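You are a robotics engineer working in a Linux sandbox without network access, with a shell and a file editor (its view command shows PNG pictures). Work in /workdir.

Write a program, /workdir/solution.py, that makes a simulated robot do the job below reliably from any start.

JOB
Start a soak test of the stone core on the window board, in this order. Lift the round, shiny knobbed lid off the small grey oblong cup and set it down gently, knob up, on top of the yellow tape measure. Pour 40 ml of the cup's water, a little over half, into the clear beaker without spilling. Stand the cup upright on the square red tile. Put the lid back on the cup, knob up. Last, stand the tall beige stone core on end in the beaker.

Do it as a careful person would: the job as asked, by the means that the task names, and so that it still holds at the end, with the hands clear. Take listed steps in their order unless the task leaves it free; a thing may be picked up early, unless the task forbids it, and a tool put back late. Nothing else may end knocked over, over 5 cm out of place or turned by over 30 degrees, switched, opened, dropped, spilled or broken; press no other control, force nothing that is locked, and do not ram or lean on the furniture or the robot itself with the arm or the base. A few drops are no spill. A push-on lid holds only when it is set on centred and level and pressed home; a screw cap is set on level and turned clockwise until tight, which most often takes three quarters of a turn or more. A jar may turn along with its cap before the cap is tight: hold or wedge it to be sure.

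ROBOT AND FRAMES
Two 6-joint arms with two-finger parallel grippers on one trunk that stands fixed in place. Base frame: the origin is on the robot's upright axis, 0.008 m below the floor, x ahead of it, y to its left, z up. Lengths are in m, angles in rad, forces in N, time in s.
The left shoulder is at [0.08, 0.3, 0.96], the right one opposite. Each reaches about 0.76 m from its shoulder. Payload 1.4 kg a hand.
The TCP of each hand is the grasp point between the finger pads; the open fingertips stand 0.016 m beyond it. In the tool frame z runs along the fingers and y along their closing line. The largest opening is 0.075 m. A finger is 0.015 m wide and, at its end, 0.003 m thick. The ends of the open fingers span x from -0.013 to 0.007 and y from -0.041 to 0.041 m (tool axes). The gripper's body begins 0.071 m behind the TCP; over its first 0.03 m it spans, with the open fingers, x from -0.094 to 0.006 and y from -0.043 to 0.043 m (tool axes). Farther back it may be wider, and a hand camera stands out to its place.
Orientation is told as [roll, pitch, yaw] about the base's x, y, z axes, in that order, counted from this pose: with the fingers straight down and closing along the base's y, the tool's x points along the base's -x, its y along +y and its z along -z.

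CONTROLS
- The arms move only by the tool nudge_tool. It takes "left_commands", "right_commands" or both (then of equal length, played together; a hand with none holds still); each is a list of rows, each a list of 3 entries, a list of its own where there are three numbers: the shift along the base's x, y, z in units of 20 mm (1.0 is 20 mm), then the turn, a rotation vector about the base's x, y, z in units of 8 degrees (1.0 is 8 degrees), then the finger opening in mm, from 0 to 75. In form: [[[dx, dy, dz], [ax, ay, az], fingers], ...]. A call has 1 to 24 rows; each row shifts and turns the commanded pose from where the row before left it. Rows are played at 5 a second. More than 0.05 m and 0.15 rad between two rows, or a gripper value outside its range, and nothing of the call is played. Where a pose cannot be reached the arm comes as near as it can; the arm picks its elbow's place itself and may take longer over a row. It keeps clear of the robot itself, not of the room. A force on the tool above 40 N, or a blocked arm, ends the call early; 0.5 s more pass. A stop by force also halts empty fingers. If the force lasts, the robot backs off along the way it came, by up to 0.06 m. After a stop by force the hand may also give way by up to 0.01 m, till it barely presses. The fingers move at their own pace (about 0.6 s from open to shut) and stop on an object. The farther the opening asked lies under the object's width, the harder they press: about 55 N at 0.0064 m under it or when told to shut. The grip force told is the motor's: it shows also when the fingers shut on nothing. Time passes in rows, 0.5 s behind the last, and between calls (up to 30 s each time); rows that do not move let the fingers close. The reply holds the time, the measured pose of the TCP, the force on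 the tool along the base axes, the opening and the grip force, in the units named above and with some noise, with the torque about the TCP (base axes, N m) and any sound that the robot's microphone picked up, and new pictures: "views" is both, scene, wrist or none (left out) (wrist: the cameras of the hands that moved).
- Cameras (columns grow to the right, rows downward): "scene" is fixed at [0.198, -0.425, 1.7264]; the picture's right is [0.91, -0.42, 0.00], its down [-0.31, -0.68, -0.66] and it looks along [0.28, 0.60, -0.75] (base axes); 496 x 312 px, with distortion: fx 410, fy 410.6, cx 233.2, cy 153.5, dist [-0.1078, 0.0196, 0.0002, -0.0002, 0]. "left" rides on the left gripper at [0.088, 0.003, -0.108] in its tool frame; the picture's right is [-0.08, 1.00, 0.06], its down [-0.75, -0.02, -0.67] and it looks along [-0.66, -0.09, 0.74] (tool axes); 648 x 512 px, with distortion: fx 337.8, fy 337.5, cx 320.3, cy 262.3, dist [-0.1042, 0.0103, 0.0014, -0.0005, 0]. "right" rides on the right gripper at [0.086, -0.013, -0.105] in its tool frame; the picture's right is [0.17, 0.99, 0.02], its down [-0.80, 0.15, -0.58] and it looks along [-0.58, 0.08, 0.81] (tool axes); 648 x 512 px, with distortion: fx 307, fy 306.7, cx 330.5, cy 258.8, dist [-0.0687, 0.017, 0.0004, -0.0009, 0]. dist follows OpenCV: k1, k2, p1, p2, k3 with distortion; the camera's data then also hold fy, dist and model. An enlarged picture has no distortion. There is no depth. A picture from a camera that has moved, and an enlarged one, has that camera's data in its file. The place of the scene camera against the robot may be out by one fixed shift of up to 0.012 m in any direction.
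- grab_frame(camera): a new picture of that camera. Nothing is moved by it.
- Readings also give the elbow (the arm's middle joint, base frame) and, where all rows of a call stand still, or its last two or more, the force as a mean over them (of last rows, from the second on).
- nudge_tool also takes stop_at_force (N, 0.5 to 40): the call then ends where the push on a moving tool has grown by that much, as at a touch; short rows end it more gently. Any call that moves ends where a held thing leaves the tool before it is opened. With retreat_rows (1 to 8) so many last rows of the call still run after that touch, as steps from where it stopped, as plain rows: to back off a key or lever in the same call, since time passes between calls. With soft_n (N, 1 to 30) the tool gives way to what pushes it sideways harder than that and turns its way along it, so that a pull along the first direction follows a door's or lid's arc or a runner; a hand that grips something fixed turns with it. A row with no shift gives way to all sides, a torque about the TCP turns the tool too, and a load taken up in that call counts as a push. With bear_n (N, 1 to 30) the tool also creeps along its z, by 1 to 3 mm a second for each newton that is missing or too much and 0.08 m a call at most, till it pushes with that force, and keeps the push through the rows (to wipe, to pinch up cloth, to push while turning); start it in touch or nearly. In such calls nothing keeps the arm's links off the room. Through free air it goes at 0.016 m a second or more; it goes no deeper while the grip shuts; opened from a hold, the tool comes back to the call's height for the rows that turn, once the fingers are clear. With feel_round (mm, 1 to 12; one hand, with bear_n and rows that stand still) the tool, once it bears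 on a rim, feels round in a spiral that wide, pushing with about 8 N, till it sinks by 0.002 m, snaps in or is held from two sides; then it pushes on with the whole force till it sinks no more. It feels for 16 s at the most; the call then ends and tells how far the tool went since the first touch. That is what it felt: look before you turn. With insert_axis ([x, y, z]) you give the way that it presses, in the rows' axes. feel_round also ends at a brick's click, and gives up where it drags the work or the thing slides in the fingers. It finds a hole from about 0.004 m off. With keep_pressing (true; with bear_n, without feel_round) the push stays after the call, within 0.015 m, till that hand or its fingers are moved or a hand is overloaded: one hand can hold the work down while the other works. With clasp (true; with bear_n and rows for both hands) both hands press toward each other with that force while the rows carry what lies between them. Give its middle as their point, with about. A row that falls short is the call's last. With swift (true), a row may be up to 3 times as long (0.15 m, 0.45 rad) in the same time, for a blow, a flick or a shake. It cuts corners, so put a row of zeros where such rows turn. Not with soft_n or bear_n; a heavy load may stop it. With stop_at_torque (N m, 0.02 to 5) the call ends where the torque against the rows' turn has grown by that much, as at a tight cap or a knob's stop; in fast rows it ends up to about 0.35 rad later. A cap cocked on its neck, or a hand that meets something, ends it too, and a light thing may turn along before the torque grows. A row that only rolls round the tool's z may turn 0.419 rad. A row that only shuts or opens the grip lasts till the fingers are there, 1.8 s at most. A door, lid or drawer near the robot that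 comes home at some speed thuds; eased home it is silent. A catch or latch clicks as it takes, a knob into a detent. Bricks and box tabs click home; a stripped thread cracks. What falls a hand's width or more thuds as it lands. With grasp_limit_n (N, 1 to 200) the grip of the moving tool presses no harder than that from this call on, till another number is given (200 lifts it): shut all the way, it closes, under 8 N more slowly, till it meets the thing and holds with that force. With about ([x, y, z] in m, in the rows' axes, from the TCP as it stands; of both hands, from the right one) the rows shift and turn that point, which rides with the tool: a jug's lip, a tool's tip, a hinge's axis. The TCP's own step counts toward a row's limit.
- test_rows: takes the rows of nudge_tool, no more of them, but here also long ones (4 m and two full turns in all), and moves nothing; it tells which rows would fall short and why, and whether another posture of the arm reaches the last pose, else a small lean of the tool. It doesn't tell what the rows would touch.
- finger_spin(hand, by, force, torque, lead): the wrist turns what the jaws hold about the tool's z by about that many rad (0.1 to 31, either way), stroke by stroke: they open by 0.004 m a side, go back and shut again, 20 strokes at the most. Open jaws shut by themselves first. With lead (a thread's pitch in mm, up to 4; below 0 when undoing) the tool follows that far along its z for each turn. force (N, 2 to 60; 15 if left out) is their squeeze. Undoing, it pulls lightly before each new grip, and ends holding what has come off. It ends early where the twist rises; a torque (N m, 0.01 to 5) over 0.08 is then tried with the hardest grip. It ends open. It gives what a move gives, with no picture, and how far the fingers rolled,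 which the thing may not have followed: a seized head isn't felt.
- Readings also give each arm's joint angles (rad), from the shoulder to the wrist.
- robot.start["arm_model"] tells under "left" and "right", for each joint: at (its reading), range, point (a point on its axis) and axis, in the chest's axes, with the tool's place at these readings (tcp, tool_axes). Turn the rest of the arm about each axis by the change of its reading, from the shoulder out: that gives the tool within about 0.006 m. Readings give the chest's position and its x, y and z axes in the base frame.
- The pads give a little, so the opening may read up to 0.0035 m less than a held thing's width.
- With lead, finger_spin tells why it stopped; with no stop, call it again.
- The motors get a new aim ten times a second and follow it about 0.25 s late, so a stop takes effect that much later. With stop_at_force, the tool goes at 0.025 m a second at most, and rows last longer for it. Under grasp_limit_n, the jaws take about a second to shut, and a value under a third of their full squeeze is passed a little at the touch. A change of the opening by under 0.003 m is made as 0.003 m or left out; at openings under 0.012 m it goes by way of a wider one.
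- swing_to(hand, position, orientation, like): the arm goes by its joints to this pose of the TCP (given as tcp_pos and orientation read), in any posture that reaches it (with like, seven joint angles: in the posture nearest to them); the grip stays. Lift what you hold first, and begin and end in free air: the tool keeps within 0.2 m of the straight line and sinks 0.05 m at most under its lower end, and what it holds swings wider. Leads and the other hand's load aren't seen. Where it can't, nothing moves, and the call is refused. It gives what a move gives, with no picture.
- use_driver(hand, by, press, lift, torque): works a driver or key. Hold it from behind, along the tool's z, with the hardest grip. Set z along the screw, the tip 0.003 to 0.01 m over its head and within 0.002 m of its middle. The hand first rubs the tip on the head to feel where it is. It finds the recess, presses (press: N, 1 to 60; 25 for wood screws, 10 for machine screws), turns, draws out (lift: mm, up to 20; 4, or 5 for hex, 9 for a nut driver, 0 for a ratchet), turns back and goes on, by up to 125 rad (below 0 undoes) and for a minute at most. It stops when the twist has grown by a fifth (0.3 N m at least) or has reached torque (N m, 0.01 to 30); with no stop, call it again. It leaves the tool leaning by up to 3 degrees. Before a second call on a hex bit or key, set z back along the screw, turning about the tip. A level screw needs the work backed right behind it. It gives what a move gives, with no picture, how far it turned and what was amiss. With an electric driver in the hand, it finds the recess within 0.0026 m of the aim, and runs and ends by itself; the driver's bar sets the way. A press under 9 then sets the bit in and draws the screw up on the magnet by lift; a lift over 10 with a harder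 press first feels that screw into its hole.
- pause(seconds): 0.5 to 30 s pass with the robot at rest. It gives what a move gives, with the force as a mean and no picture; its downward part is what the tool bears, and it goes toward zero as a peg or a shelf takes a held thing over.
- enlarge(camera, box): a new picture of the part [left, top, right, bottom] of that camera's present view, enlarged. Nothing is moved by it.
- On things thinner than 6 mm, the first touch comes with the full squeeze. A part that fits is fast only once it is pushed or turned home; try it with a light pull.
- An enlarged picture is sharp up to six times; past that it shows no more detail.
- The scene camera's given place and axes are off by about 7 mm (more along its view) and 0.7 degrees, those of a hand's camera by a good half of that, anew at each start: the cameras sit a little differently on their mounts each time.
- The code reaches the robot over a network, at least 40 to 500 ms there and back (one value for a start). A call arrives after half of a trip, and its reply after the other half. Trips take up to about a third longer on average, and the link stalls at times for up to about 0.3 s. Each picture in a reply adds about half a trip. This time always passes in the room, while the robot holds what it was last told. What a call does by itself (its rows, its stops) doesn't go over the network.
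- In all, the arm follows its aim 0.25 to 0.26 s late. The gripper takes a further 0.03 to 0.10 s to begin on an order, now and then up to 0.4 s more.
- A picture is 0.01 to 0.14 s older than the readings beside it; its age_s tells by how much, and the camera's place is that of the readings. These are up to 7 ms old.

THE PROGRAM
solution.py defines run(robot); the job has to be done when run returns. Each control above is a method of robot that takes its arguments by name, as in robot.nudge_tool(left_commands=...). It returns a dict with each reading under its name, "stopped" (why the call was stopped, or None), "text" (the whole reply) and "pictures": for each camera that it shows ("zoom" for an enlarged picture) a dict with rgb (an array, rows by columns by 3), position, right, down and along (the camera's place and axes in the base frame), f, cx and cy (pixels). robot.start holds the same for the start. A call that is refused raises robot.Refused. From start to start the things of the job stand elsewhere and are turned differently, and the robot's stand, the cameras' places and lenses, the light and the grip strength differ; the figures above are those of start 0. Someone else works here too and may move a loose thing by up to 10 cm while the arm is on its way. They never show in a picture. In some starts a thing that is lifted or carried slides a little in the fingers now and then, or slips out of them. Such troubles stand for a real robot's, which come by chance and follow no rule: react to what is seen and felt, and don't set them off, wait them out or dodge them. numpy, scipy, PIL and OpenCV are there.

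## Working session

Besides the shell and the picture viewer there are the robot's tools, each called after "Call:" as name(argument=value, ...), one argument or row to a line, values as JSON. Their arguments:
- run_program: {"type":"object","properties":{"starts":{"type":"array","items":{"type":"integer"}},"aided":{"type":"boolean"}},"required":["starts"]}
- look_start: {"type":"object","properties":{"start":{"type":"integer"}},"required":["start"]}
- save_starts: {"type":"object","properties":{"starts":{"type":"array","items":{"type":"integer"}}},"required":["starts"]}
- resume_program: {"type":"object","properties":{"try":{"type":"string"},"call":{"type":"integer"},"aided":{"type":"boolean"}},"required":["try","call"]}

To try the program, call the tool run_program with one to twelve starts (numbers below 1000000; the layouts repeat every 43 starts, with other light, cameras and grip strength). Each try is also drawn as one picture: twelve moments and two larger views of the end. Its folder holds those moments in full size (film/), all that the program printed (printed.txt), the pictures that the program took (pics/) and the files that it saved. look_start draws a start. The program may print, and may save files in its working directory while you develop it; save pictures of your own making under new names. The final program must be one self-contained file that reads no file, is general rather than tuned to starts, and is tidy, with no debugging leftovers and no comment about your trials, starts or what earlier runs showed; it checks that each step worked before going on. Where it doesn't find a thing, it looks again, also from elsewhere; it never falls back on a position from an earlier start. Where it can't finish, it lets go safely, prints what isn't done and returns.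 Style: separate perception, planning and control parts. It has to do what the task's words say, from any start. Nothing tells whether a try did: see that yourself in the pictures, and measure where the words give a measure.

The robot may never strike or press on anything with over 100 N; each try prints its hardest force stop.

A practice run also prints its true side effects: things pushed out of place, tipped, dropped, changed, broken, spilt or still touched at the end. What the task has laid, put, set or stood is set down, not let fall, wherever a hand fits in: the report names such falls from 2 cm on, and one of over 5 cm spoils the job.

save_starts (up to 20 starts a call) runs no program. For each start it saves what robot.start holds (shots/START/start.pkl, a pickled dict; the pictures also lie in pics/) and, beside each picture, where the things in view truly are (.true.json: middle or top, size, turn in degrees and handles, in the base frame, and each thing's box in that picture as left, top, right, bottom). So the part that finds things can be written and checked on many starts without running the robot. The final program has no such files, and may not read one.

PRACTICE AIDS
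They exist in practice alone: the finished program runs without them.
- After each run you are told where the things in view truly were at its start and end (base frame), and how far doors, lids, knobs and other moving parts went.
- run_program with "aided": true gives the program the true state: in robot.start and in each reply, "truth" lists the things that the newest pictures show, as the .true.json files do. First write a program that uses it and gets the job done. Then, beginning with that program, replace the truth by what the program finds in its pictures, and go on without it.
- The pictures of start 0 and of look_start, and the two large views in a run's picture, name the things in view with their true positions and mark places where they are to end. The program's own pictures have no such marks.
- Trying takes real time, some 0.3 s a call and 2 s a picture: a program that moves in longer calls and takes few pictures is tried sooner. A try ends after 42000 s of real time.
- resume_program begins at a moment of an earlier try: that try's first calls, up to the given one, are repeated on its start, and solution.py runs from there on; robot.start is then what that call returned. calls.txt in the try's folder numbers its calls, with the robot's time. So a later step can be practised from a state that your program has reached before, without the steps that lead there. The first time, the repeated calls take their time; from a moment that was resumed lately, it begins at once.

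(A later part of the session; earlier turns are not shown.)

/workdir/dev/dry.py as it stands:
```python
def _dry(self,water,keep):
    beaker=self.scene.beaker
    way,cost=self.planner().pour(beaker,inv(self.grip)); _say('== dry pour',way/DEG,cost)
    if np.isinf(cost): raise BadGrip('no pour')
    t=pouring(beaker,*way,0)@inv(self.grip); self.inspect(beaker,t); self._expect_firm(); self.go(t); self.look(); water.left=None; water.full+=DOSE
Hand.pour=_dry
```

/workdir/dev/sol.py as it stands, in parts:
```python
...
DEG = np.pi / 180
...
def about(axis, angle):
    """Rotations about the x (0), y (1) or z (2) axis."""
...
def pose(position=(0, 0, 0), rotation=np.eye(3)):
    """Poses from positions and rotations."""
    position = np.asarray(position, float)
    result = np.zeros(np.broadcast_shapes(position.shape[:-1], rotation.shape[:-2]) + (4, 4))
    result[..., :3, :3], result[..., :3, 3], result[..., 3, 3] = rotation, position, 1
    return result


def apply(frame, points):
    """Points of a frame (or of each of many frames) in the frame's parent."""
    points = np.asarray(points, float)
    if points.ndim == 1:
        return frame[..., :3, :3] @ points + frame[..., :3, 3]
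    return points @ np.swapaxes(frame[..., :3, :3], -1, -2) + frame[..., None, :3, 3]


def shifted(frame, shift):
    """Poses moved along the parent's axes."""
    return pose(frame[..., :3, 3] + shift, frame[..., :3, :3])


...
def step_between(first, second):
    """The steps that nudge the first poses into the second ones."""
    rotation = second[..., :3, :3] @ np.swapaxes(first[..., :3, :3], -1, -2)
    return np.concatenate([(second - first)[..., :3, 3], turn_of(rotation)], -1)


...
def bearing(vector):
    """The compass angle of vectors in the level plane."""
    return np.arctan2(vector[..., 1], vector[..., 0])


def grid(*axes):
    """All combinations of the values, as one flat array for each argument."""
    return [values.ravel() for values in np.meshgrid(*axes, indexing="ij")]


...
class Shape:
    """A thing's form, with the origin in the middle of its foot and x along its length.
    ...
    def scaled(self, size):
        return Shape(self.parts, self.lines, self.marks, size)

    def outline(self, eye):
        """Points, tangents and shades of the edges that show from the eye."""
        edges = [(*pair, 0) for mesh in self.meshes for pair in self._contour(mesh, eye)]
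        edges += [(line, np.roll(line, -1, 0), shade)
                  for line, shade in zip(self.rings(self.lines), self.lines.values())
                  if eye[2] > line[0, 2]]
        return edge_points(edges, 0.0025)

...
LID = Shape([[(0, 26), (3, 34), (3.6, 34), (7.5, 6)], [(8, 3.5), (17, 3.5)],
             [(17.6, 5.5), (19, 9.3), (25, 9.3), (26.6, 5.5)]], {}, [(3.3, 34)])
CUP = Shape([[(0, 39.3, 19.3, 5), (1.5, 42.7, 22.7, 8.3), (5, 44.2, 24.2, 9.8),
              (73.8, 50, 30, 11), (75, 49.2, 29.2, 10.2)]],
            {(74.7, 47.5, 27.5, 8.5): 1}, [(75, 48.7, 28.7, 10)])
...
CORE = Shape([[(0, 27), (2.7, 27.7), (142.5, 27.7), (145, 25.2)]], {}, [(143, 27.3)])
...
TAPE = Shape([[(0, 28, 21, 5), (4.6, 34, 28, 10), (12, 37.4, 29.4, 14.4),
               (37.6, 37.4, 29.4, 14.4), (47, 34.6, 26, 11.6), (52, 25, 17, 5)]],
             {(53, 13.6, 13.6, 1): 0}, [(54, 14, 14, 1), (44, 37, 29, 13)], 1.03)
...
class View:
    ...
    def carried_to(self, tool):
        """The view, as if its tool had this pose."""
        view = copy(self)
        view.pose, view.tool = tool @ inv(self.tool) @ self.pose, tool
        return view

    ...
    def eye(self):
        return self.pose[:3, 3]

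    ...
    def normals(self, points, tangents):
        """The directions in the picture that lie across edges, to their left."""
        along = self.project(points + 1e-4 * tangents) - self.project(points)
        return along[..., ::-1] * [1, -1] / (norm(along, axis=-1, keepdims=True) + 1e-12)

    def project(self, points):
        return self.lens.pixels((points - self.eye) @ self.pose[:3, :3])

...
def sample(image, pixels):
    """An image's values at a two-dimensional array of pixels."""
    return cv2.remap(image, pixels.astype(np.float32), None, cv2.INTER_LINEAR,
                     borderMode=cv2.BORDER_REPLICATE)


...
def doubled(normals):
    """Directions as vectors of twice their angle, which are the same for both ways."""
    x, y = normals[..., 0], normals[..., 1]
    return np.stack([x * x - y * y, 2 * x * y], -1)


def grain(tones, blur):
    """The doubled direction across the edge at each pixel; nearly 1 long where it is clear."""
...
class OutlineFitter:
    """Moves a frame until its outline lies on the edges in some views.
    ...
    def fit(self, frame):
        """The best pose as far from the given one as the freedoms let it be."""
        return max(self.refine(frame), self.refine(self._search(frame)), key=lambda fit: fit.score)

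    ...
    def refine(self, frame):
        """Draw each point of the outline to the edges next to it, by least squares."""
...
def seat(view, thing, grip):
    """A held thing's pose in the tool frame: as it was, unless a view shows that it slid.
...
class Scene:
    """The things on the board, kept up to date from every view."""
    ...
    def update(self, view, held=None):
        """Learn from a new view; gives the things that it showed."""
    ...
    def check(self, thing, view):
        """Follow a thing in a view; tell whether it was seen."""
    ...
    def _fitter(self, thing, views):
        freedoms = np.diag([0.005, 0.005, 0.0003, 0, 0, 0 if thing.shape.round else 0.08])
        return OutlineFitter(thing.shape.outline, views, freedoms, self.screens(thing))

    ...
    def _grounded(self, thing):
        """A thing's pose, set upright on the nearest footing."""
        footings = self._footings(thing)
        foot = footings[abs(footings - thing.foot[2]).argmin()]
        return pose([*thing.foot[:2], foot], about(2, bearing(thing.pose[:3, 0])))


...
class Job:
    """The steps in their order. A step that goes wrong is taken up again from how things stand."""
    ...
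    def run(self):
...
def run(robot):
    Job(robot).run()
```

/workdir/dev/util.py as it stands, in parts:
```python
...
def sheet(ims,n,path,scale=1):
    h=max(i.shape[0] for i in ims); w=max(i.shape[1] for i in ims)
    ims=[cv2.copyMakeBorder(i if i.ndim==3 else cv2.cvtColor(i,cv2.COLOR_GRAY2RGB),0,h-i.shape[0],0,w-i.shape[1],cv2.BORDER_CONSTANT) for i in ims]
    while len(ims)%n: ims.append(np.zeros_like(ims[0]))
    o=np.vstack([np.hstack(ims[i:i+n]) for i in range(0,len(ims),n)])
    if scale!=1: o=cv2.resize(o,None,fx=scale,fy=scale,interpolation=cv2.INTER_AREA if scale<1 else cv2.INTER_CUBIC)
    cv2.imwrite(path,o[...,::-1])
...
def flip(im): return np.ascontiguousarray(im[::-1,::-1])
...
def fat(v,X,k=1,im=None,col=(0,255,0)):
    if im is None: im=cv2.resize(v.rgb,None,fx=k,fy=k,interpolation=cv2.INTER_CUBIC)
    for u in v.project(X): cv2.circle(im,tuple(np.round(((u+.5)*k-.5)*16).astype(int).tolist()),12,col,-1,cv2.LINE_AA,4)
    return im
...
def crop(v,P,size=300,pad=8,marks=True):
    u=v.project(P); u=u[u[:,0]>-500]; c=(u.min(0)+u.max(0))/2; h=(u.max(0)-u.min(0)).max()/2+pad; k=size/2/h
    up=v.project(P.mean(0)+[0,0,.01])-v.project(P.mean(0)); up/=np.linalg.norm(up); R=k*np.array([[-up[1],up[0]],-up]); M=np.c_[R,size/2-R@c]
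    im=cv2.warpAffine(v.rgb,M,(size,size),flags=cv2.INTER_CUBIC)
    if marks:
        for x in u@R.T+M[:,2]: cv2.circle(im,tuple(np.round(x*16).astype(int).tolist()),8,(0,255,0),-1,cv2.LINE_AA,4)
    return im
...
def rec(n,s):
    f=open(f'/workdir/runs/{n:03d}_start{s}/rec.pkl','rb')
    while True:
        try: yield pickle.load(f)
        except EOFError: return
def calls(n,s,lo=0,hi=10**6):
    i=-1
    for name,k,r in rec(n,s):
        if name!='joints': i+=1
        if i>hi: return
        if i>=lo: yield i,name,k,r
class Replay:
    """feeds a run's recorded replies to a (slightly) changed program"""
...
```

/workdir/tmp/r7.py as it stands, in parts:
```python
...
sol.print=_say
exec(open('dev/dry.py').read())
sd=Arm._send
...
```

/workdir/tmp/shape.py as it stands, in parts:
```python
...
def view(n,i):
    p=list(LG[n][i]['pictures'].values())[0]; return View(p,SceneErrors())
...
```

```bash
cd /workdir && cat > tmp/g1.py <<'E'
import sys,glob; sys.path.insert(0,'/workdir/dev')
from util import *; from sol import *
for d in sorted(glob.glob('runs/0*_start*/rec.pkl')):
    n,s=d.split('/')[1].split('_start'); n=int(n); s=int(s)
    if n<int(sys.argv[1]): continue
    cur=None; T={}
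    for i,name,k,r in calls(n,s):
        if name!='nudge_tool': continue
        side=[x for x in k if x.endswith('commands')][0]; rows=k[side]; side=side.split('_')[0]
        if 'grasp_limit_n' in k:
            R=Rotation.from_euler('xyz',r[side+'_orientation']).as_matrix()
            cur=['%d/%d #%d %s lim%d p%d:'%(n,s,i,side[0],k['grasp_limit_n'],np.arccos(R[2,2])/DEG)]
        if cur:
            if rows[-1][2]>0: print(*cur[:9],*cur[9:][-1:]); cur=None
            else:
                cur.append('%.1f/%.0f'%(1000*r[side+'_opening'],r[side+'_grasp_force'])+(' LOST' if r['stopped'] else ''))
                if r['stopped']: print(*cur); cur=None
E
python3 tmp/g1.py 10 | grep -v lim40
```

```text
10/19 #24 l lim20 p32: 19.4/20 19.4/20 19.4/20 19.4/20 19.4/20 19.4/20 19.4/20 19.4/20
10/19 #46 l lim25 p53: 58.7/25 58.7/25 58.7/26 58.7/26 58.7/26 58.7/25 58.7/25 58.7/25 58.7/26
10/19 #72 l lim20 p32: 19.2/20 19.2/20 19.2/21 19.2/20 19.2/20 19.2/20 19.2/20
10/2 #21 l lim20 p28: 19.9/17 19.9/17 19.9/16 19.9/16 19.9/17 19.9/17 19.9/16
10/2 #41 l lim25 p29: 58.9/21 58.9/21 43.3/0 LOST
10/27 #21 l lim20 p37: 19.5/21 19.5/20 19.5/20 19.5/20 19.5/20 19.5/20 19.5/19 19.5/20
10/27 #43 l lim25 p21: 57.4/25 57.4/26 57.4/25 57.4/25 57.0/23 57.0/22 57.0/23 57.0/23 57.0/22
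10/27 #69 l lim20 p31: 19.5/21 19.5/20 19.5/20 19.5/20 19.5/20 19.5/21 19.5/20 19.5/20
10/27 #88 l lim60 p62: 55.2/52 55.2/52 0.0/40 LOST
10/27 #100 l lim60 p62: 55.5/52 55.5/52 0.0/40 LOST
10/7 #24 l lim20 p34: 19.5/17 19.5/17 19.5/16 19.5/17 19.5/17 19.5/17 19.5/17 19.5/17 19.5/16
10/7 #46 l lim25 p39: 58.5/22 58.5/22 58.5/22 58.5/22 58.5/22 58.5/22 58.5/22 58.5/22 58.5/22
10/7 #73 l lim20 p28: 19.5/17 19.5/16 19.5/16 19.5/16 19.5/16 19.5/17 19.5/16
11/2 #44 l lim45 p29: 58.9/40 58.9/40 58.9/40 0.0/45 LOST
11/2 #58 l lim45 p39: 58.1/39 58.1/40 58.1/39 58.1/39 57.7/37 57.7/36 57.7/36 57.7/36 57.7/37
11/2 #103 l lim60 p59: 55.4/58 55.4/58 0.0/41 LOST
11/2 #114 l lim60 p58: 55.0/58 55.0/58 55.0/58 54.6/56 54.6/57 54.6/56 54.6/57 54.6/56 55.0/57
11/27 #44 l lim45 p31: 58.9/40 58.9/40 58.9/40 58.2/38 58.2/37 58.2/37 58.2/38 58.2/37 58.2/37
11/27 #91 l lim60 p71: 55.5/52 55.5/52 55.5/52 55.5/53 55.5/52 55.5/52 55.5/52 55.5/52 55.5/52
11/8 #67 r lim45 p46: 58.8/44 58.8/43 58.8/43 58.8/43 58.8/43 58.8/44 58.8/43
11/8 #90 l lim45 p47: 58.1/43 58.1/44 59.2/42 29.0/0 LOST
11/8 #104 l lim45 p38: 58.8/44 58.8/44 58.8/44 58.8/45 58.8/44 58.8/45 58.8/45 58.8/44 58.8/44
11/8 #153 l lim60 p58: 55.6/51 55.6/51 55.6/51 55.6/51 55.6/51 55.6/51 55.6/51 55.6/51 55.6/51
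11/9 #44 l lim45 p48: 58.2/40 58.2/40 58.2/40 58.2/41 58.2/40 58.2/40 58.2/41 58.2/40 58.2/41
11/9 #93 l lim60 p70: 55.5/58 55.5/58 55.5/58 55.2/57 55.2/57 55.2/57 55.2/56 55.2/57 55.2/56
12/13 #42 l lim60 p49: 54.7/59 54.7/59 54.7/59 54.7/59 54.7/59 54.7/59 54.7/59
12/13 #62 l lim45 p49: 59.3/41 59.3/39 59.3/39 59.3/40 59.3/40 59.3/40 59.3/40 59.3/39 59.3/40
12/13 #107 l lim60 p58: 54.7/59 54.7/59 54.7/60 54.7/59 54.7/59 54.7/59 54.7/59
12/13 #126 l lim60 p58: 54.7/60 54.7/59 54.7/59 54.7/59 54.7/59 54.7/59 54.7/59
12/13 #145 l lim60 p59: 54.7/58 54.7/59 54.7/59 54.7/59 54.7/59 54.7/59 54.7/59 54.7/59 54.7/59
12/23 #93 r lim45 p49: 2.5/55 2.5/55 2.5/55 2.5/56 2.5/55 2.5/55 2.5/55
12/23 #115 l lim45 p52: 58.5/41 58.5/41 58.5/41 58.5/42 58.5/42 58.5/42 58.5/42 58.5/42 58.5/41
12/23 #162 l lim60 p81: 55.4/55 55.4/55 55.4/55 55.4/55 55.4/55 55.4/55 55.4/55 55.4/56 55.4/55
12/5 #49 r lim45 p42: 58.1/50 58.1/49 58.1/50 58.1/50 58.1/50 58.1/50 58.1/50
12/5 #71 l lim45 p42: 57.7/50 57.7/51 59.3/50 59.3/50 59.3/50 59.3/50 59.3/50 59.3/50
12/5 #89 l lim45 p43: 58.1/50 58.1/50 58.1/50 58.1/50 58.1/50 58.1/50 58.1/50 58.1/50 58.1/50
12/5 #135 l lim60 p72: 55.0/50 55.0/50 55.0/50 55.0/50 55.0/51 55.0/50 55.0/50 55.0/50 55.0/50
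```

```bash
cd /workdir && cat > tmp/g2.py <<'E'
import sys,glob; sys.path.insert(0,'/workdir/dev')
from util import *; from sol import *
np.set_printoptions(precision=0,suppress=True)
for d in sorted(glob.glob('runs/0*_start*/rec.pkl')):
    n,s=d.split('/')[1].split('_start'); n=int(n); s=int(s)
    if n<int(sys.argv[1]): continue
    T={}; pend=None
    for i,name,k,r in calls(n,s):
        if name=='joints': continue
        now={t['name']:t for t in r.get('truth') or []}; T.update(now)
        if pend and obj in now: print('    landed',(np.array(now[obj]['centre'])-c0)*1000@F,'tilt',now[obj].get('tilt')); pend=None
        if name!='nudge_tool': continue
        side=[x for x in k if x.endswith('commands')][0].split('_')[0]; p=np.array(r[side+'_tcp_pos'])
        if 'grasp_limit_n' in k and T:
            p0=p; obj=min((x for x in ('plug','gauging cup','stone core') if x in T),key=lambda x:norm(T[x]['centre'][:2]-p[:2])+(abs(r[side+'_opening']-.02)>.01)*(x=='plug')); c0=np.array(T[obj]['centre'])
            R=Rotation.from_euler('xyz',r[side+'_orientation']).as_matrix(); F=about(2,bearing(R[:,1])-np.pi/2)
        if r['stopped'] and 'left the' in r['stopped']: print(n,s,i,obj,'hand had gone (along fingers, across, up)',(p-p0)*1000@F,[l for l in r['text'].split('\n') if 'sound' in l or 'thud' in l]); pend=1
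E
python3 tmp/g2.py 10
```

```text
10 2 44 gauging cup hand had gone (along fingers, across, up) [-68. -10. 116.] []
    landed [-56. -85. -10.] tilt 85
10 27 91 stone core hand had gone (along fingers, across, up) [-88.  -2. 115.] []
    landed [-54.  -6.  -1.] tilt 0
10 27 103 stone core hand had gone (along fingers, across, up) [-107.   14.  127.] []
    landed [-96.  10.  -1.] tilt 0
11 2 48 gauging cup hand had gone (along fingers, across, up) [-37. -19. 112.] []
    landed [13. 14.  0.] tilt 0
11 2 105 stone core hand had gone (along fingers, across, up) [18. -5. 85.] []
    landed [-2.  1.  0.] tilt 0
11 8 94 gauging cup hand had gone (along fingers, across, up) [-74.  51. 112.] []
    landed [-50.  33.  -1.] tilt 0
```

```bash
cd /workdir && cat runs/011_start8/printed.txt runs/011_start2/printed.txt | cut -c1-150; grep "== water" runs/01[12]*/trace.txt; python3 - <<'E'
import sys; sys.path.insert(0,'/workdir/dev')
from util import *
np.set_printoptions(precision=0,suppress=True,linewidth=200)
for n,s,c in ((10,2,44),(11,2,48),(11,8,94),(11,2,105),(11,2,104),(10,27,91),(10,27,103)):
    for i,name,k,r in calls(n,s,c,c):
        if name=='nudge_tool': print(n,s,c,*np.cumsum([x[0] for x in k['left_commands']],0)[:8]*20)
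E
```

```text
Done: find the things
Done: set the lid on the tape measure
Trouble: the cup isn't where it was
Trouble: the left arm stopped: stopped in row 7 (left hand): the held thing left the tool; the commanded pose is now the measured one
Poured 1.6 ml of 72.1 ml.
Done: pour 40 ml into the beaker and stand the cup on the tile
Done: put the lid back on the cup
Done: stand the core in the beaker
Done: find the things
Done: set the lid on the tape measure
Trouble: the left arm stopped: stopped in row 5 (left hand): the held thing left the tool; the commanded pose is now the measured one
Poured 1.6 ml of 72.1 ml.
Done: pour 40 ml into the beaker and stand the cup on the tile
Done: put the lid back on the cup
Trouble: the left arm stopped: stopped in row 5 (left hand): the held thing left the tool; the commanded pose is now the measured one
Done: stand the core in the beaker
runs/011_start2/trace.txt:[39 57s] == water 72.1
runs/011_start2/trace.txt:[79 109s] == water 70.6
runs/011_start27/trace.txt:[39 59s] == water 70.6
runs/011_start27/trace.txt:[65 92s] == water 71.3
runs/011_start8/trace.txt:[83 128s] == water 72.1
runs/011_start8/trace.txt:[125 180s] == water 70.6
runs/011_start9/trace.txt:[38 58s] == water 72.9
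runs/011_start9/trace.txt:[65 91s] == water 72.1
runs/012_start13/trace.txt:[57 107s] == water 70.6
runs/012_start13/trace.txt:[84 149s] == water 72.1
runs/012_start23/trace.txt:[109 198s] == water 71.3
runs/012_start23/trace.txt:[136 231s] == water 71.3
runs/012_start5/trace.txt:[65 104s] == water 70.6
runs/012_start5/trace.txt:[110 165s] == water 70.6
10 2 44 [-5.  3.  3.] [-13.   9.  15.] [-18.  14.  40.] [-28.  21.  60.] [-37.  28.  80.] [-40.  48.  84.] [-38.  70.  84.] [-39.  93.  84.]
11 2 48 [-7.  4.  3.] [-14.   9.  16.] [-20.  15.  43.] [-30.  23.  65.] [-40.  31.  86.] [-41.  58.  83.] [-39.  81.  83.] [-41. 106.  83.]
11 8 94 [-7.  5. -1.] [-17.  12.   9.] [-33.  23.  23.] [-51.  35.  36.] [-67.  46.  51.] [-82.  56.  66.] [-98.  67.  81.] [-102.   86.   86.]
11 2 105 [-4.  3.  8.] [-5.  4. 19.] [-6.  4. 28.] [-7.  5. 33.] [-7.  5. 34.]
11 2 104 [11. -5. 15.] [17. -8. 31.] [ 22. -10.  47.] [ 26. -12.  64.]
10 27 91 [-6.  7.  7.] [-13.  18.  17.] [-24.  33.  32.] [-37.  47.  47.] [-50.  60.  61.] [-63.  74.  76.] [-76.  88.  91.] [-78. 106.  98.]
10 27 103 [-6.  6. -2.] [-14.  15.   7.] [-27.  29.  21.] [-39.  43.  36.] [-52.  56.  50.] [-65.  70.  65.] [-78.  84.  79.] [-81. 100.  87.]
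```

```bash
cd /workdir && cp dev/sol.py tmp/sol012.py && cat > tmp/s1.py <<'E'
"""dump seat() samples and check() samples from replays"""
import sys; sys.path.insert(0,'/workdir/dev')
from util import *; import sol; from sol import *
from copy import deepcopy
n=int(sys.argv[1])
exec(open('dev/dry.py').read(),sol.__dict__); sol._say=lambda *a:None; sol.print=lambda *a:None
st=sol.seat; up=Scene.update
for s in eval(sys.argv[2]):
    out=[]; ups=[]
    def seat_(v,t,g):
        r=st(v,t,g); w=copy(v); w.__dict__.pop('tones',None); out.append((R.n,deepcopy(w),t.name,g,r)); return r
    def update(self,v,held=None):
        before={t.name:(t.pose.copy(),t.missing) for t in self.things}; r=up(self,v,held); w=copy(v); w.__dict__.pop('tones',None)
        ups.append((R.n,deepcopy(w),held and held.name,before,deepcopy(R.truth))); return r
    sol.seat=seat_; Scene.update=update; R=Replay(n,s); J=Job(R)
    try: J.run()
    except (StopIteration,AssertionError) as e: print('ended',repr(e))
    print(s,R.n,len(out)); pickle.dump(out,open(f'tmp/seat{n}_{s}.pkl','wb')); pickle.dump((J.scene.board,J.scene.tape.shape.size,ups),open(f'tmp/ups{n}_{s}.pkl','wb'))
E
export OMP_NUM_THREADS=1; python3 tmp/s1.py 12 "[5,23]" & python3 tmp/s1.py 12 "[13]"; wait; df -h . | tail -1; du -sh runs
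```

```text
13 172 22
5 170 21
23 187 18
/dev/vda        252G  3.6G   78G   5% /
1.5G	runs
```

```bash
cd /workdir && cat > tmp/s2.py <<'E'
import sys; sys.path.insert(0,'/workdir/dev')
from util import *; import sol; from sol import *
SH={'cup':CUP,'lid':LID,'core':CORE}; ims=[]
for s,ns in ((5,(52,74,76,79,92,94,26,138)),(23,(96,)),):
  for n,v,name,g,r in pickle.load(open(f'tmp/seat12_{s}.pkl','rb')):
    print(n,name,end='; ')
    if n in ns:
        w=v.carried_to(np.eye(4)); P=apply(g,SH[name].outline(apply(inv(g),w.eye))[0]); ims.append(flip(fat(w,P)))
sheet(ims,3,'tmp/a.png',.8)
E
python3 tmp/s2.py
```

```text
25 lid; 27 lid; 30 lid; 52 cup; 55 cup; 74 cup; 76 cup; 79 cup; 92 cup; 94 cup; 96 cup; 98 cup; 101 cup; 118 lid; 120 lid; 123 lid; 138 core; 141 core; 144 core; 150 core; 157 core; 27 lid; 29 lid; 32 lid; 96 cup; 99 cup; 118 cup; 120 cup; 122 cup; 124 cup; 127 cup; 144 lid; 146 lid; 149 lid; 165 core; 167 core; 170 core; 174 core; 177 core; 
```

View /workdir/tmp/a.png

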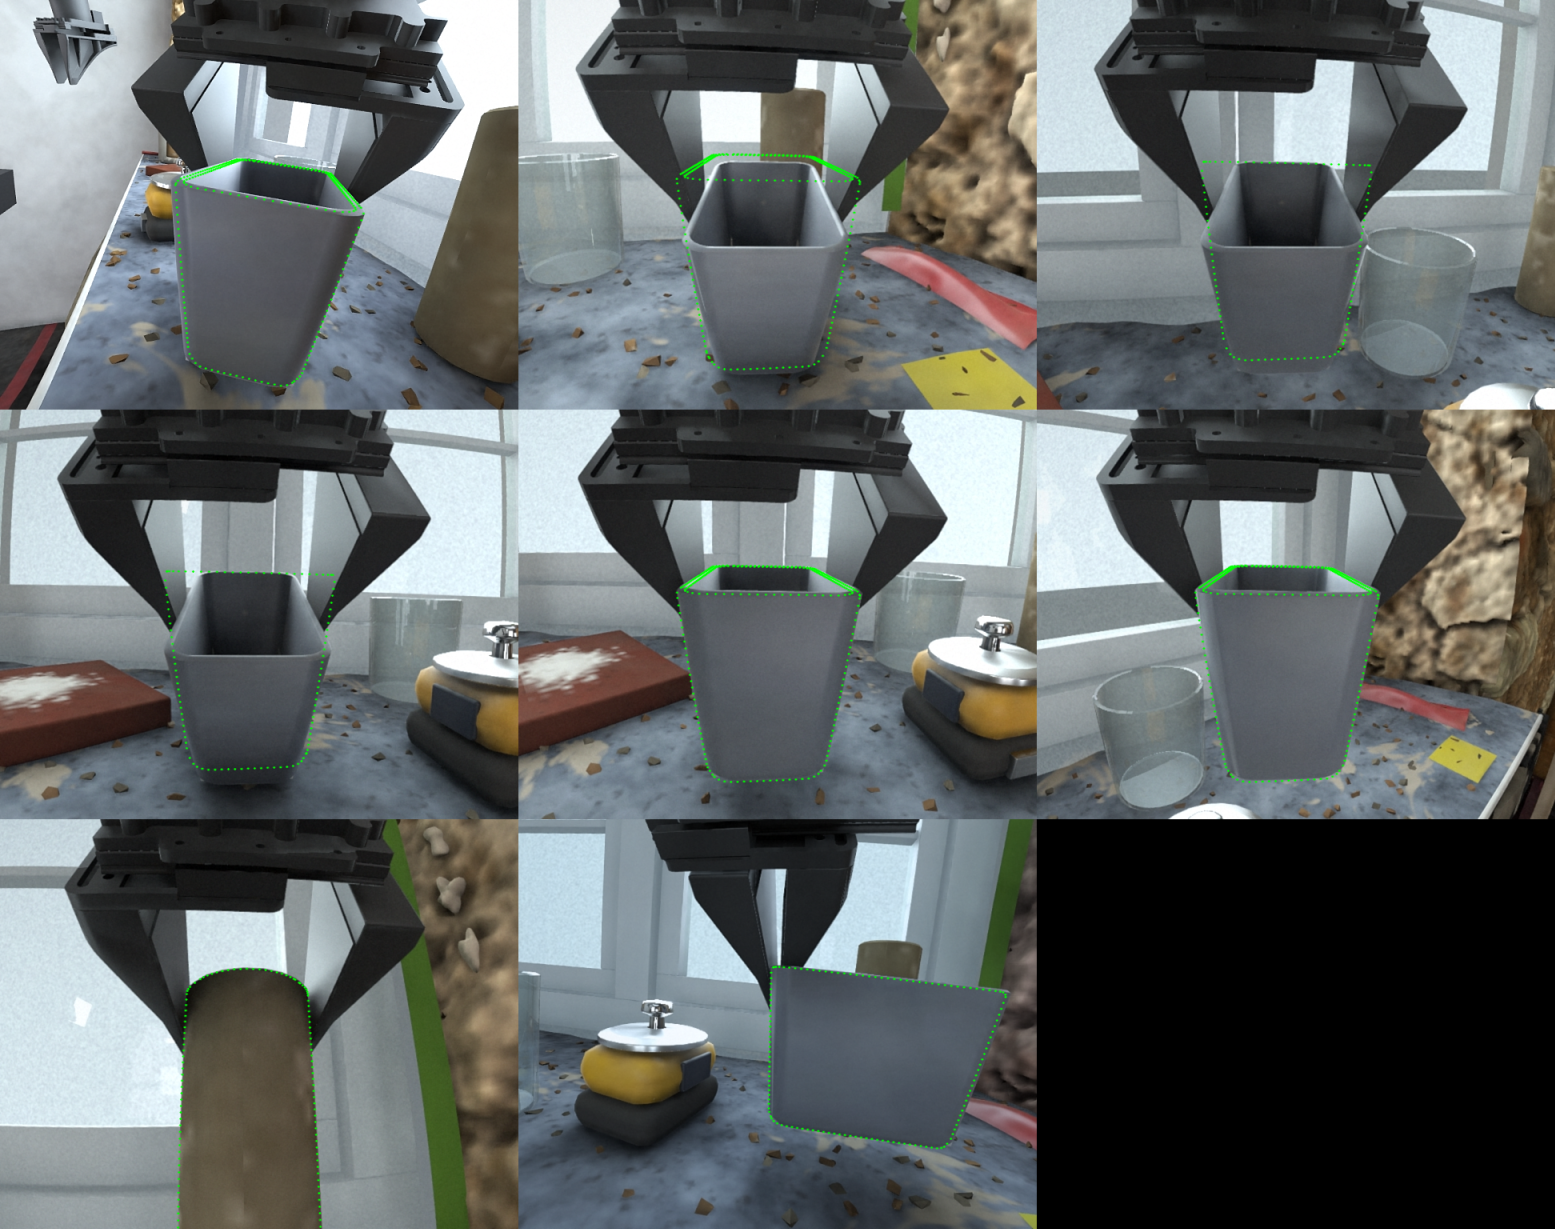

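```bash
cd /workdir && cat > tmp/s3.py <<'E'
import sys,time; sys.path.insert(0,'/workdir/dev')
from util import *; import sol; from sol import *
np.set_printoptions(precision=1,suppress=True,linewidth=200)
SH={'cup':CUP,'lid':LID,'core':CORE}; ims=[]; rng=np.random.default_rng(1)
def slides(view,shape,grip,count):
    edges=grain(view.tones,BL)
    def score(frame):
        points,tangents,_=shape.outline(apply(inv(frame),view.eye))
        points,tangents=apply(frame,points),tangents@frame[:3,:3].T
        return (sample(edges,view.project(points)[None])*doubled(view.normals(points,tangents))).mean()
    along,down,tilt=grid(np.arange(-.018,.019,.006),np.arange(-.028,.0121,.004),np.arange(-24,25,4)*DEG)
    ahead=np.cross([0,1,0],grip[:3,2])
    frames=pose(rotation=about(1,tilt))@shifted(grip,np.outer(along,ahead)+np.outer(down,grip[:3,2]))
    return sorted(frames,key=score)[-count:]
def fitter(view,shape,grip):
    f=np.diag([.004,.0005,.004,.01,.06,.01]); f[3:,:3]=np.cross(f[3:,3:],grip[:3,3]); return OutlineFitter(shape.outline,[view],f)
BL=float(sys.argv[1])
for s in (5,13,23):
  for n,v,name,g,r in pickle.load(open(f'tmp/seat12_{s}.pkl','rb'))[::1 if s==5 else 2]:
    w=v.carried_to(np.eye(4)); sh=SH[name]
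    if (s,n)==(5,74): g74=g
    if s==5 and n in(74,76,79): g0=g=g74
    else:
        k=.3 if name=='lid' else 1
        h=pose(rotation=about(1,rng.uniform(-.3,.3)))@g; g0=shifted(h,k*h[:3,2]*rng.uniform(0,.025)+k*np.cross([0,1,0],h[:3,2])*rng.uniform(-.012,.012))
    t=time.time(); F=fitter(w,sh,g0); a=F.fit(g0); b=max(map(F.fit,slides(w,sh,g0,5)),key=lambda f:f.score); t=time.time()-t; c=F.refine(g)
    d=lambda f:'%2d/%2d %s'%(100*f.score,100*f.support,np.r_[(inv(f.pose)-inv(g))[:3,3]*1000,step_between(g,f.pose)[4]/DEG])
    print(s,n,name,'true %2d/%2d'%(100*c.score,100*c.support),'narrow %2d/%2d'%(100*a.score,100*a.support),'wide',d(b),'%.1fs'%t)
E
OMP_NUM_THREADS=1 python3 tmp/s3.py 4
```

```text
5 25 lid true 54/68 narrow 55/69 wide 55/73 [ 3.4  0.2 -0.1 -2.2] 0.5s
5 27 lid true 54/74 narrow 51/76 wide 56/73 [-0.5  0.5  0.   0.4] 0.5s
5 30 lid true 53/73 narrow 53/73 wide 54/73 [-0.9  0.2  0.2  0.4] 0.5s
5 52 cup true 64/85 narrow 11/16 wide 64/87 [ 1.6 -0.3 -0.7  0.4] 0.5s
5 55 cup true 68/89 narrow 28/32 wide 69/90 [ 1.7 -0.5 -0.7  0.4] 0.5s
5 74 cup true 10/16 narrow 29/51 wide 68/93 [ -5.8   0.1  16.1 -11.1] 0.5s
5 76 cup true 10/11 narrow 27/35 wide 68/92 [ -5.8   0.2  15.9 -11.1] 0.5s
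5 79 cup true 11/20 narrow 27/42 wide 53/79 [ -6.    0.4  16.1 -10.7] 0.5s
5 92 cup true 62/78 narrow 63/86 wide 63/86 [-0.1  0.6 -0.5  0.6] 0.5s
5 94 cup true 44/69 narrow 36/48 wide 57/69 [-0.1  0.7 -0.6  0.6] 0.5s
5 96 cup true 50/70 narrow 14/19 wide 58/69 [ 0.1  0.4 -0.8  0.5] 0.5s
5 98 cup true 59/67 narrow 41/37 wide 55/64 [-0.2 -0.1 -0.6  0.7] 0.4s
5 101 cup true 64/90 narrow 64/90 wide 66/46 [-11.7  -1.4   6.6  10.2] 0.5s
5 118 lid true 59/77 narrow 59/74 wide 59/77 [-0.5  0.3 -0.2  0.1] 0.5s
5 120 lid true 63/79 narrow 63/80 wide 64/80 [-0.7  0.4 -0.4  0.8] 0.5s
5 123 lid true 63/82 narrow 32/44 wide 64/81 [-0.7  0.2 -0.1  0.1] 0.5s
5 138 core true 90/97 narrow 32/50 wide 90/97 [ 0.2  0.  -0.1  0.4] 0.4s
5 141 core true 77/97 narrow 77/96 wide 63/70 [ 1.   0.  15.2 -0.3] 0.4s
5 144 core true 86/94 narrow 87/97 wide 86/94 [0.2 0.1 0.1 0.3] 0.4s
5 150 core true 87/97 narrow 61/21 wide 88/97 [0.2 0.1 0.1 0.3] 0.4s
5 157 core true 82/95 narrow 82/94 wide 82/95 [0.2 0.1 0.2 0.6] 0.4s
13 25 lid true 58/71 narrow 59/66 wide 60/72 [-0.2 -0.1 -0.1 -0.3] 0.5s
13 30 lid true 58/76 narrow 31/47 wide 60/81 [ 5.3 -0.1 -0.3 -3. ] 0.5s
13 48 core true 80/96 narrow 79/94 wide 79/97 [ 0.8  0.2 -0.3 -0.6] 0.4s
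13 67 cup true 75/92 narrow 42/34 wide 74/94 [ 2.  -0.4 -1.1 -0.8] 0.4s
13 71 cup true 77/94 narrow 64/55 wide 78/94 [ 0.5 -0.2  0.   0.7] 0.4s
13 92 lid true 56/78 narrow 56/76 wide 58/82 [ 0.4  0.7 -0.6 -0.4] 0.5s
13 97 lid true 62/82 narrow 61/82 wide 63/80 [-0.4  0.4 -0.5  0. ] 0.5s
13 113 core true 84/97 narrow 33/13 wide 85/95 [ 0.1  0.1 -0.1  0.3] 0.4s
13 132 core true 85/97 narrow 50/10 wide 85/97 [ 0.3  0.1 -0.   0.1] 0.4s
13 150 core true 83/94 narrow 54/10 wide 84/94 [0.3 0.1 0.2 0. ] 0.4s
13 158 core true 88/97 narrow 86/97 wide 87/97 [0.2 0.1 0.1 0.3] 0.4s
23 27 lid true 59/72 narrow 64/83 wide 64/81 [ 4.2  0.  -0.8 -2.7] 0.5s
23 32 lid true 62/80 narrow 62/81 wide 62/82 [-0.6  0.5 -0.8  0.3] 0.5s
23 99 cup true 42/47 narrow 30/33 wide 82/92 [-0.1  2.8  2.1 -1.9] 0.5s
23 120 cup true 76/90 narrow 36/68 wide 76/90 [ 0.4  0.6 -0.9 -0.8] 0.4s
23 124 cup true 75/95 narrow 49/46 wide 75/95 [ 0.5 -0.  -1.  -1. ] 0.4s
23 144 lid true 54/79 narrow 41/49 wide 61/82 [ 4.  -0.1  0.4 -3.2] 0.5s
23 149 lid true 63/85 narrow 63/84 wide 65/77 [ 4.6  0.   0.1 -3.1] 0.5sTraceback (most recent call last):
  File "/workdir/tmp/s3.py", line 26, in <module>
    t=time.time(); F=fitter(w,sh,g0); a=F.fit(g0); b=max(map(F.fit,slides(w,sh,g0,5)),key=lambda f:f.score); t=time.time()-t; c=F.refine(g)
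                                                                   ~~~~~~^^^^^^^^^^^
  File "/workdir/tmp/s3.py", line 14, in slides
    return sorted(frames,key=score)[-count:]
           ~~~~~~^^^^^^^^^^^^^^^^^^
  File "/workdir/tmp/s3.py", line 8, in score
    points,tangents,_=shape.outline(apply(inv(frame),view.eye))
                      ~~~~~~~~~~~~~^^^^^^^^^^^^^^^^^^^^^^^^^^^^
  File "/workdir/dev/sol.py", line 384, in outline
    return edge_points(edges, 0.0025)
  File "/workdir/dev/sol.py", line 349, in edge_points
    places = np.arange(spacing / 2, run[-1], spacing)
                                    ~~~^^^^
IndexError: index -1 is out of bounds for axis 0 with size 0
```

```bash
cd /workdir && cat > tmp/s4.py <<'E'
import sys,time; sys.path.insert(0,'/workdir/dev')
from util import *; import sol; from sol import *
N={'lid':'plug','cup':'gauging cup','tape measure':'tape measure','core':'stone core','beaker':'test beaker','tile':'lifted quarry tile'}
rows=[]
for s in (5,13,23):
    B,size,ups=pickle.load(open(f'tmp/ups12_{s}.pkl','rb')); S=Scene(B); S.tape.shape=TAPE.scaled(size); o=[]
    for n,v,held,before,T in ups:
        for t in S.things: t.pose,t.missing=before[t.name]
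        for t in S.things:
            if t.name==held or t.missing or N[t.name] not in T: continue
            f=S._fitter(t,[v]).fit(S._grounded(t))
            if f.shown>.3:
                d=f.pose[:3,3]-v.eye; o.append([t.name,f.shown,f.support,norm(d),-d[2]/norm(d),d[:2]/norm(d[:2]),f.pose[:2,3],np.array(T[N[t.name]]['centre'][:2])])
    X=np.array([r[7] for r in o]); Y=np.array([r[6] for r in o]); M=cv2.estimateAffinePartial2D(X,Y,method=cv2.LMEDS)[0]
    for r in o: e=r[6]-M@np.r_[r[7],1]; rows.append(r[:5]+[1000*e@r[5],1000*np.cross(np.r_[r[5],0],np.r_[e,0])[2]])
pickle.dump(rows,open('tmp/track.pkl','wb'))
for name in N:
    A=np.array([r[1:] for r in rows if r[0]==name]); q=A[:,2]/np.maximum(A[:,3],.01)
    for lo,hi in ((0,.25),(.25,.4),(.4,.6),(.6,1),(1,99)):
        a=A[(q>=lo)&(q<hi)]
        if len(a): print('%-6s d/sin %.2f n %2d radial %.1f/%.1f lateral %.1f/%.1f support min %.2f med %.2f'%(name[:6],lo,len(a),np.sqrt((a[:,4]**2).mean()),abs(a[:,4]).max(),np.sqrt((a[:,5]**2).mean()),abs(a[:,5]).max(),a[a[:,0]>.5,1].min(initial=1),np.median(a[:,1])))
E
OMP_NUM_THREADS=1 python3 tmp/s4.py
```

```text
lid    d/sin 0.25 n 13 radial 1.8/2.9 lateral 0.4/0.8 support min 0.74 med 0.80
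lid    d/sin 0.40 n 10 radial 1.8/2.5 lateral 0.6/1.1 support min 0.76 med 0.83
lid    d/sin 0.60 n 15 radial 2.8/4.6 lateral 0.4/0.9 support min 0.77 med 0.83
lid    d/sin 1.00 n 21 radial 9.6/17.6 lateral 0.8/1.9 support min 0.49 med 0.70
cup    d/sin 0.00 n  4 radial 1.4/2.0 lateral 1.1/1.7 support min 0.88 med 0.93
cup    d/sin 0.25 n 34 radial 0.8/1.6 lateral 0.5/1.3 support min 0.80 med 0.91
cup    d/sin 0.40 n 13 radial 0.7/1.5 lateral 0.5/0.8 support min 0.70 med 0.95
cup    d/sin 0.60 n 20 radial 1.9/4.2 lateral 0.8/1.7 support min 0.55 med 0.80
cup    d/sin 1.00 n  5 radial 3.6/6.0 lateral 1.2/2.6 support min 0.80 med 0.88
tape m d/sin 0.00 n  1 radial 0.2/0.2 lateral 0.2/0.2 support min 0.88 med 0.88
tape m d/sin 0.25 n 29 radial 1.5/3.4 lateral 0.6/1.4 support min 0.50 med 0.67
tape m d/sin 0.40 n 16 radial 3.2/11.0 lateral 0.6/1.4 support min 0.33 med 0.58
tape m d/sin 0.60 n 10 radial 2.5/5.0 lateral 0.8/1.9 support min 0.53 med 0.77
core   d/sin 0.00 n  4 radial 0.7/1.2 lateral 0.4/0.6 support min 0.98 med 0.92
core   d/sin 0.25 n 13 radial 0.9/1.8 lateral 0.4/0.8 support min 0.90 med 0.95
core   d/sin 0.40 n 22 radial 1.1/2.0 lateral 0.8/2.2 support min 0.70 med 0.94
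core   d/sin 0.60 n 22 radial 1.6/2.9 lateral 0.4/0.9 support min 0.65 med 0.93
core   d/sin 1.00 n 12 radial 2.5/4.8 lateral 0.6/1.2 support min 0.71 med 0.96
beaker d/sin 0.25 n 10 radial 0.6/1.3 lateral 0.7/1.7 support min 0.78 med 0.87
beaker d/sin 0.40 n 34 radial 0.9/2.4 lateral 0.5/1.6 support min 0.71 med 0.88
beaker d/sin 0.60 n 35 radial 1.3/6.9 lateral 0.7/2.1 support min 0.73 med 0.82
beaker d/sin 1.00 n 13 radial 2.0/6.4 lateral 1.0/2.0 support min 0.63 med 0.80
tile   d/sin 0.00 n  1 radial 2.2/2.2 lateral 0.1/0.1 support min 1.00 med 0.93
tile   d/sin 0.25 n 14 radial 1.8/5.7 lateral 0.8/2.8 support min 0.92 med 0.94
tile   d/sin 0.40 n 10 radial 0.8/1.4 lateral 0.4/0.9 support min 0.93 med 0.95
tile   d/sin 0.60 n 21 radial 1.2/2.0 lateral 0.6/1.0 support min 0.80 med 0.95
tile   d/sin 1.00 n 16 radial 3.5/9.2 lateral 2.1/6.2 support min 0.58 med 0.84
```

```bash
cd /workdir && python3 - <<'E'
import pickle,numpy as np
rows=pickle.load(open('tmp/track.pkl','rb'))
for name in ('lid','cup','tape measure','core','beaker','tile'):
    A=np.array([r[1:] for r in rows if r[0]==name]); A=A[(A[:,3]>.25)&(A[:,0]>.5)]; cot=np.sqrt(1-A[:,3]**2)/A[:,3]
    k=np.linalg.lstsq(np.c_[cot,cot*0+1],A[:,4],rcond=None)[0]; print(name,len(A),k.round(2),A[:,4].mean().round(2),(A[:,4]-k[0]*cot-k[1]).std().round(2))
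    if name=='lid': print(np.c_[cot,A[:,4]][np.argsort(cot)].round(1).T)
E
cat > tmp/s5.py <<'E'
import sys,time; sys.path.insert(0,'/workdir/dev')
from util import *; import sol; from sol import *
ims=[]
for s in (5,13,23):
    B,size,ups=pickle.load(open(f'tmp/ups12_{s}.pkl','rb')); S=Scene(B); k=0
    for n,v,held,before,T in ups:
        for t in S.things: t.pose,t.missing=before[t.name]
        t=S.lid; d=t.foot-v.eye
        if held!='lid' and not t.missing and norm(d)<.23 and k<4:
            f=S._fitter(t,[v]).fit(S._grounded(t))
            if f.shown>.7: k+=1; ims.append(crop(v,apply(f.pose,LID.outline(apply(inv(f.pose),v.eye))[0]),400))
sheet(ims,4,'tmp/a.png')
E
python3 tmp/s5.py
```

```text
lid 35 [ 1.01 -0.12] 2.01 0.87
[[ 1.1  1.2  1.2  1.2  1.2  1.3  1.3  1.4  1.4  1.5  1.6  1.7  1.7  1.7
   1.8  1.8  1.9  2.   2.   2.   2.   2.   2.1  2.2  2.4  2.6  2.8  2.9
   3.   3.1  3.2  3.3  3.3  3.7  3.8]
 [ 1.5  1.2  1.3  1.3  0.7  0.3  1.   1.6 -0.4  1.6  2.3  2.   1.   2.5
   1.9  2.1  2.4  0.3  0.3  2.9  2.6  0.8  2.1  2.7  2.2  3.7  4.4  2.4
   1.8  3.   4.3  4.6  2.4  3.3  2.5]]
cup 61 [ 0.64 -0.84] 0.09 0.94
tape measure 34 [-0.58 -0.38] -1.18 1.54
core 45 [ 1.29 -1.88] 0.28 1.23
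beaker 71 [-0.11  0.07] -0.12 0.83
tile 21 [ 0.73 -1.48] -0.12 0.91
```

View /workdir/tmp/a.png

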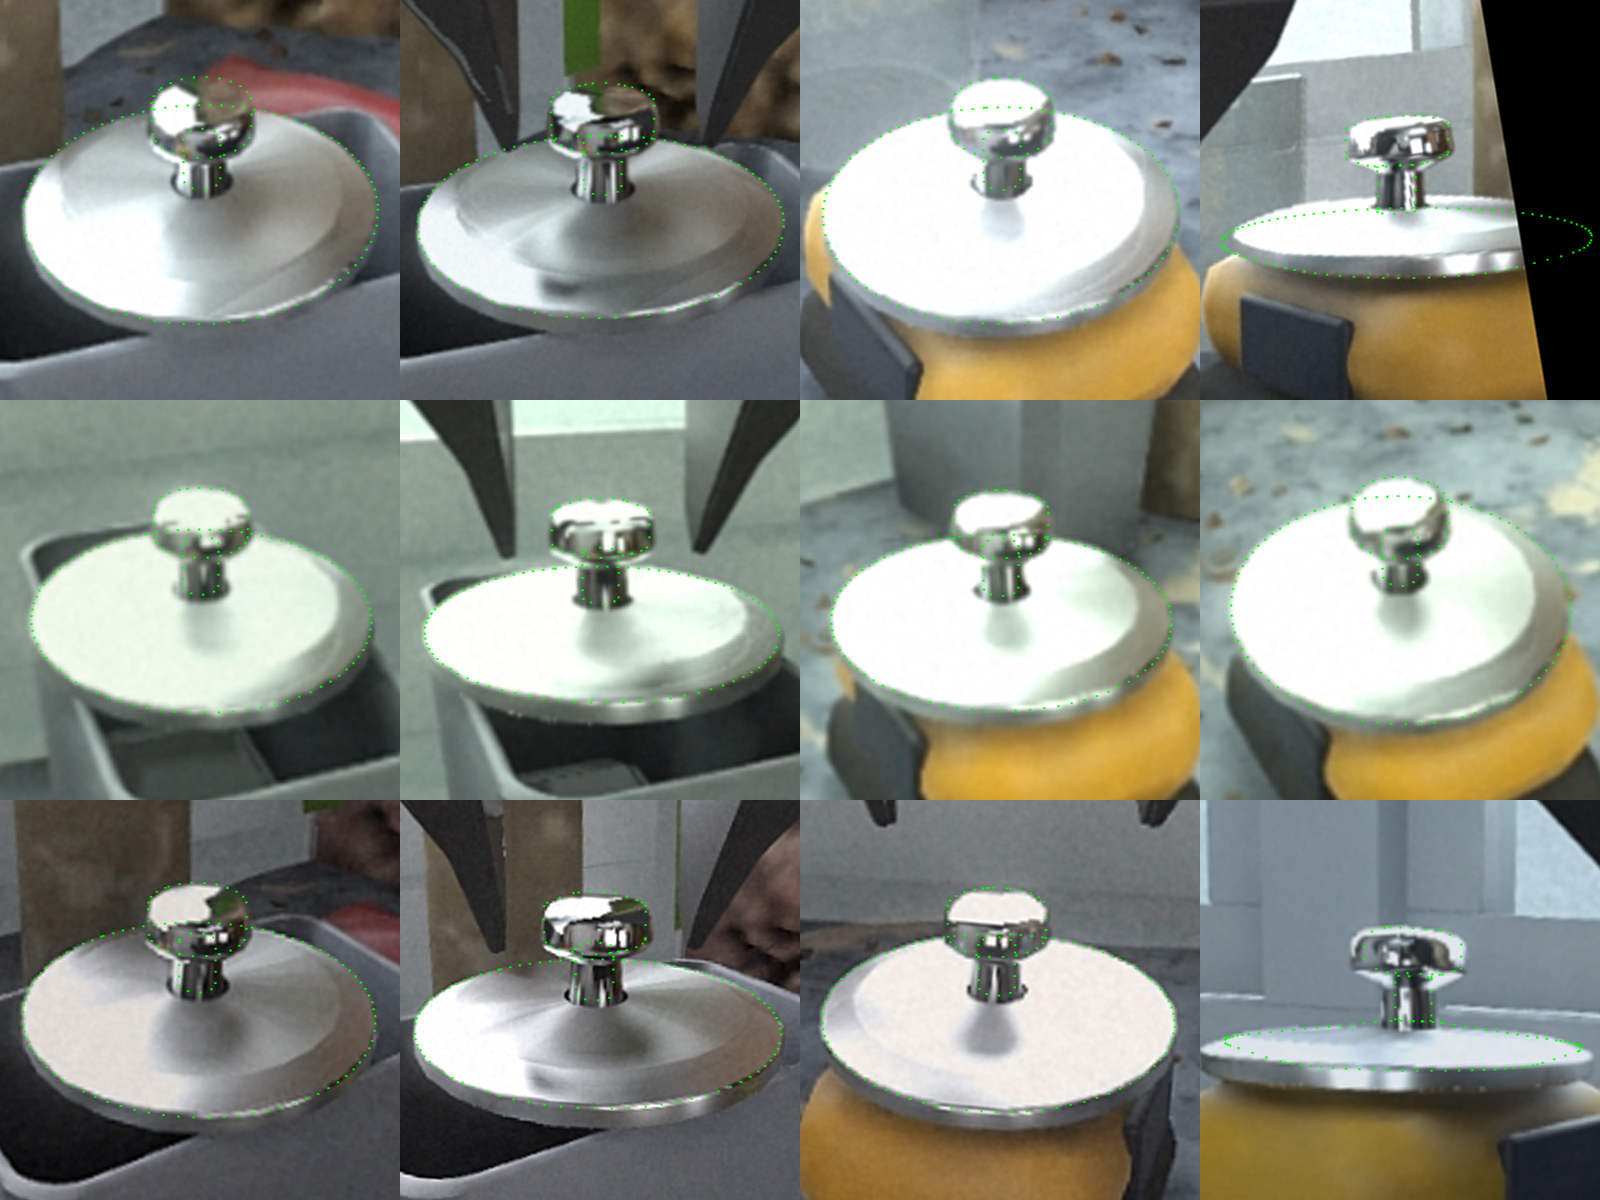

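```bash
cd /workdir && cat > tmp/s6.py <<'E'
import sys,time; sys.path.insert(0,'/workdir/dev')
from util import *; import sol; from sol import *
N={'lid':'plug','cup':'gauging cup','tape measure':'tape measure','core':'stone core','beaker':'test beaker','tile':'lifted quarry tile'}
knob=[(17.4, 5), (19.5, 9.4), (25, 9.4), (27, 6)]; stem=[(9,4),(17,4)]
V={'old':LID,
'thin':Shape([[(0, 26), (3.6, 34), (4.4, 34),(6.8,28), (8.5, 6)], stem,knob], {}, [(4, 34)]),
'thin2':Shape([[(0, 30), (3.4, 34), (4.4, 34),(6.8,28), (8.5, 6)], stem,knob], {}, [(4, 34)]),
'full':Shape([[(0, 34), (4.3, 34),(6.8,28), (8.5, 6)], stem,knob], {(4.3,34):0}, [(4, 34)]),
'full-1':Shape([[(0.3, 33.7), (4.0, 34),(6.5,28), (8.5, 6)], stem,knob], {(4.2,33.7):-1}, [(4, 34)]),
}
R={k:[] for k in V}
for s in (5,13,23):
    B,size,ups=pickle.load(open(f'tmp/ups12_{s}.pkl','rb')); S=Scene(B); S.tape.shape=TAPE.scaled(size); X=[];Y=[];o=[]
    for n,v,held,before,T in ups:
        for t in S.things: t.pose,t.missing=before[t.name]
        for t in (S.cup,S.beaker,S.core,S.lid):
            if t.name==held or t.missing or N[t.name] not in T: continue
            d=t.foot-v.eye; c=np.array(T[N[t.name]]['centre'][:2])
            if t is S.lid:
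                for k,t.shape in V.items():
                    f=S._fitter(t,[v]).fit(S._grounded(t))
                    if f.shown>.5: o.append((k,norm(d[:2])/-d[2],f.support,d[:2]/norm(d[:2]),f.pose[:2,3],c))
            elif d@d/-d[2]<.6:
                f=S._fitter(t,[v]).refine(S._grounded(t))
                if f.shown>.6: X.append(c);Y.append(f.pose[:2,3])
    M=cv2.estimateAffinePartial2D(np.array(X),np.array(Y),method=cv2.LMEDS)[0]
    for k,cot,sup,u,p,c in o: R[k].append((cot,sup,1000*(p-M@np.r_[c,1])@u))
for k,A in R.items():
    A=np.array(A); print(k,end=': ')
    for lo,hi in ((0,1.7),(1.7,2.6),(2.6,4),(4,99)):
        a=A[(A[:,0]>lo)&(A[:,0]<=hi)]; print('n%d %.1f+-%.1f sup %.2f/%.2f'%(len(a),a[:,2].mean(),a[:,2].std(),a[:,1].min(),np.median(a[:,1])),end=' | ')
    print()
E
OMP_NUM_THREADS=1 python3 tmp/s6.py
```

```text
old: n13 1.1+-0.7 sup 0.74/0.81 | n13 2.0+-1.0 sup 0.76/0.83 | n9 3.3+-1.1 sup 0.77/0.81 | n15 10.5+-4.1 sup 0.49/0.70 | 
thin: n13 0.7+-0.8 sup 0.74/0.81 | n13 1.2+-1.1 sup 0.74/0.84 | n9 2.4+-1.4 sup 0.76/0.82 | n15 4.5+-4.8 sup 0.37/0.76 | 
thin2: n13 0.8+-0.8 sup 0.75/0.82 | n13 0.9+-1.4 sup 0.72/0.82 | n9 0.1+-2.8 sup 0.64/0.77 | n15 4.1+-4.1 sup 0.49/0.77 | 
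full: n13 0.6+-0.7 sup 0.75/0.81 | n13 1.0+-1.0 sup 0.76/0.87 | n10 1.8+-0.9 sup 0.72/0.84 | n15 3.6+-3.4 sup 0.30/0.74 | 
full-1: n13 -0.1+-0.5 sup 0.74/0.80 | n13 0.1+-0.8 sup 0.77/0.83 | n10 0.5+-0.6 sup 0.68/0.81 | n15 3.0+-3.5 sup 0.58/0.70 | 
```

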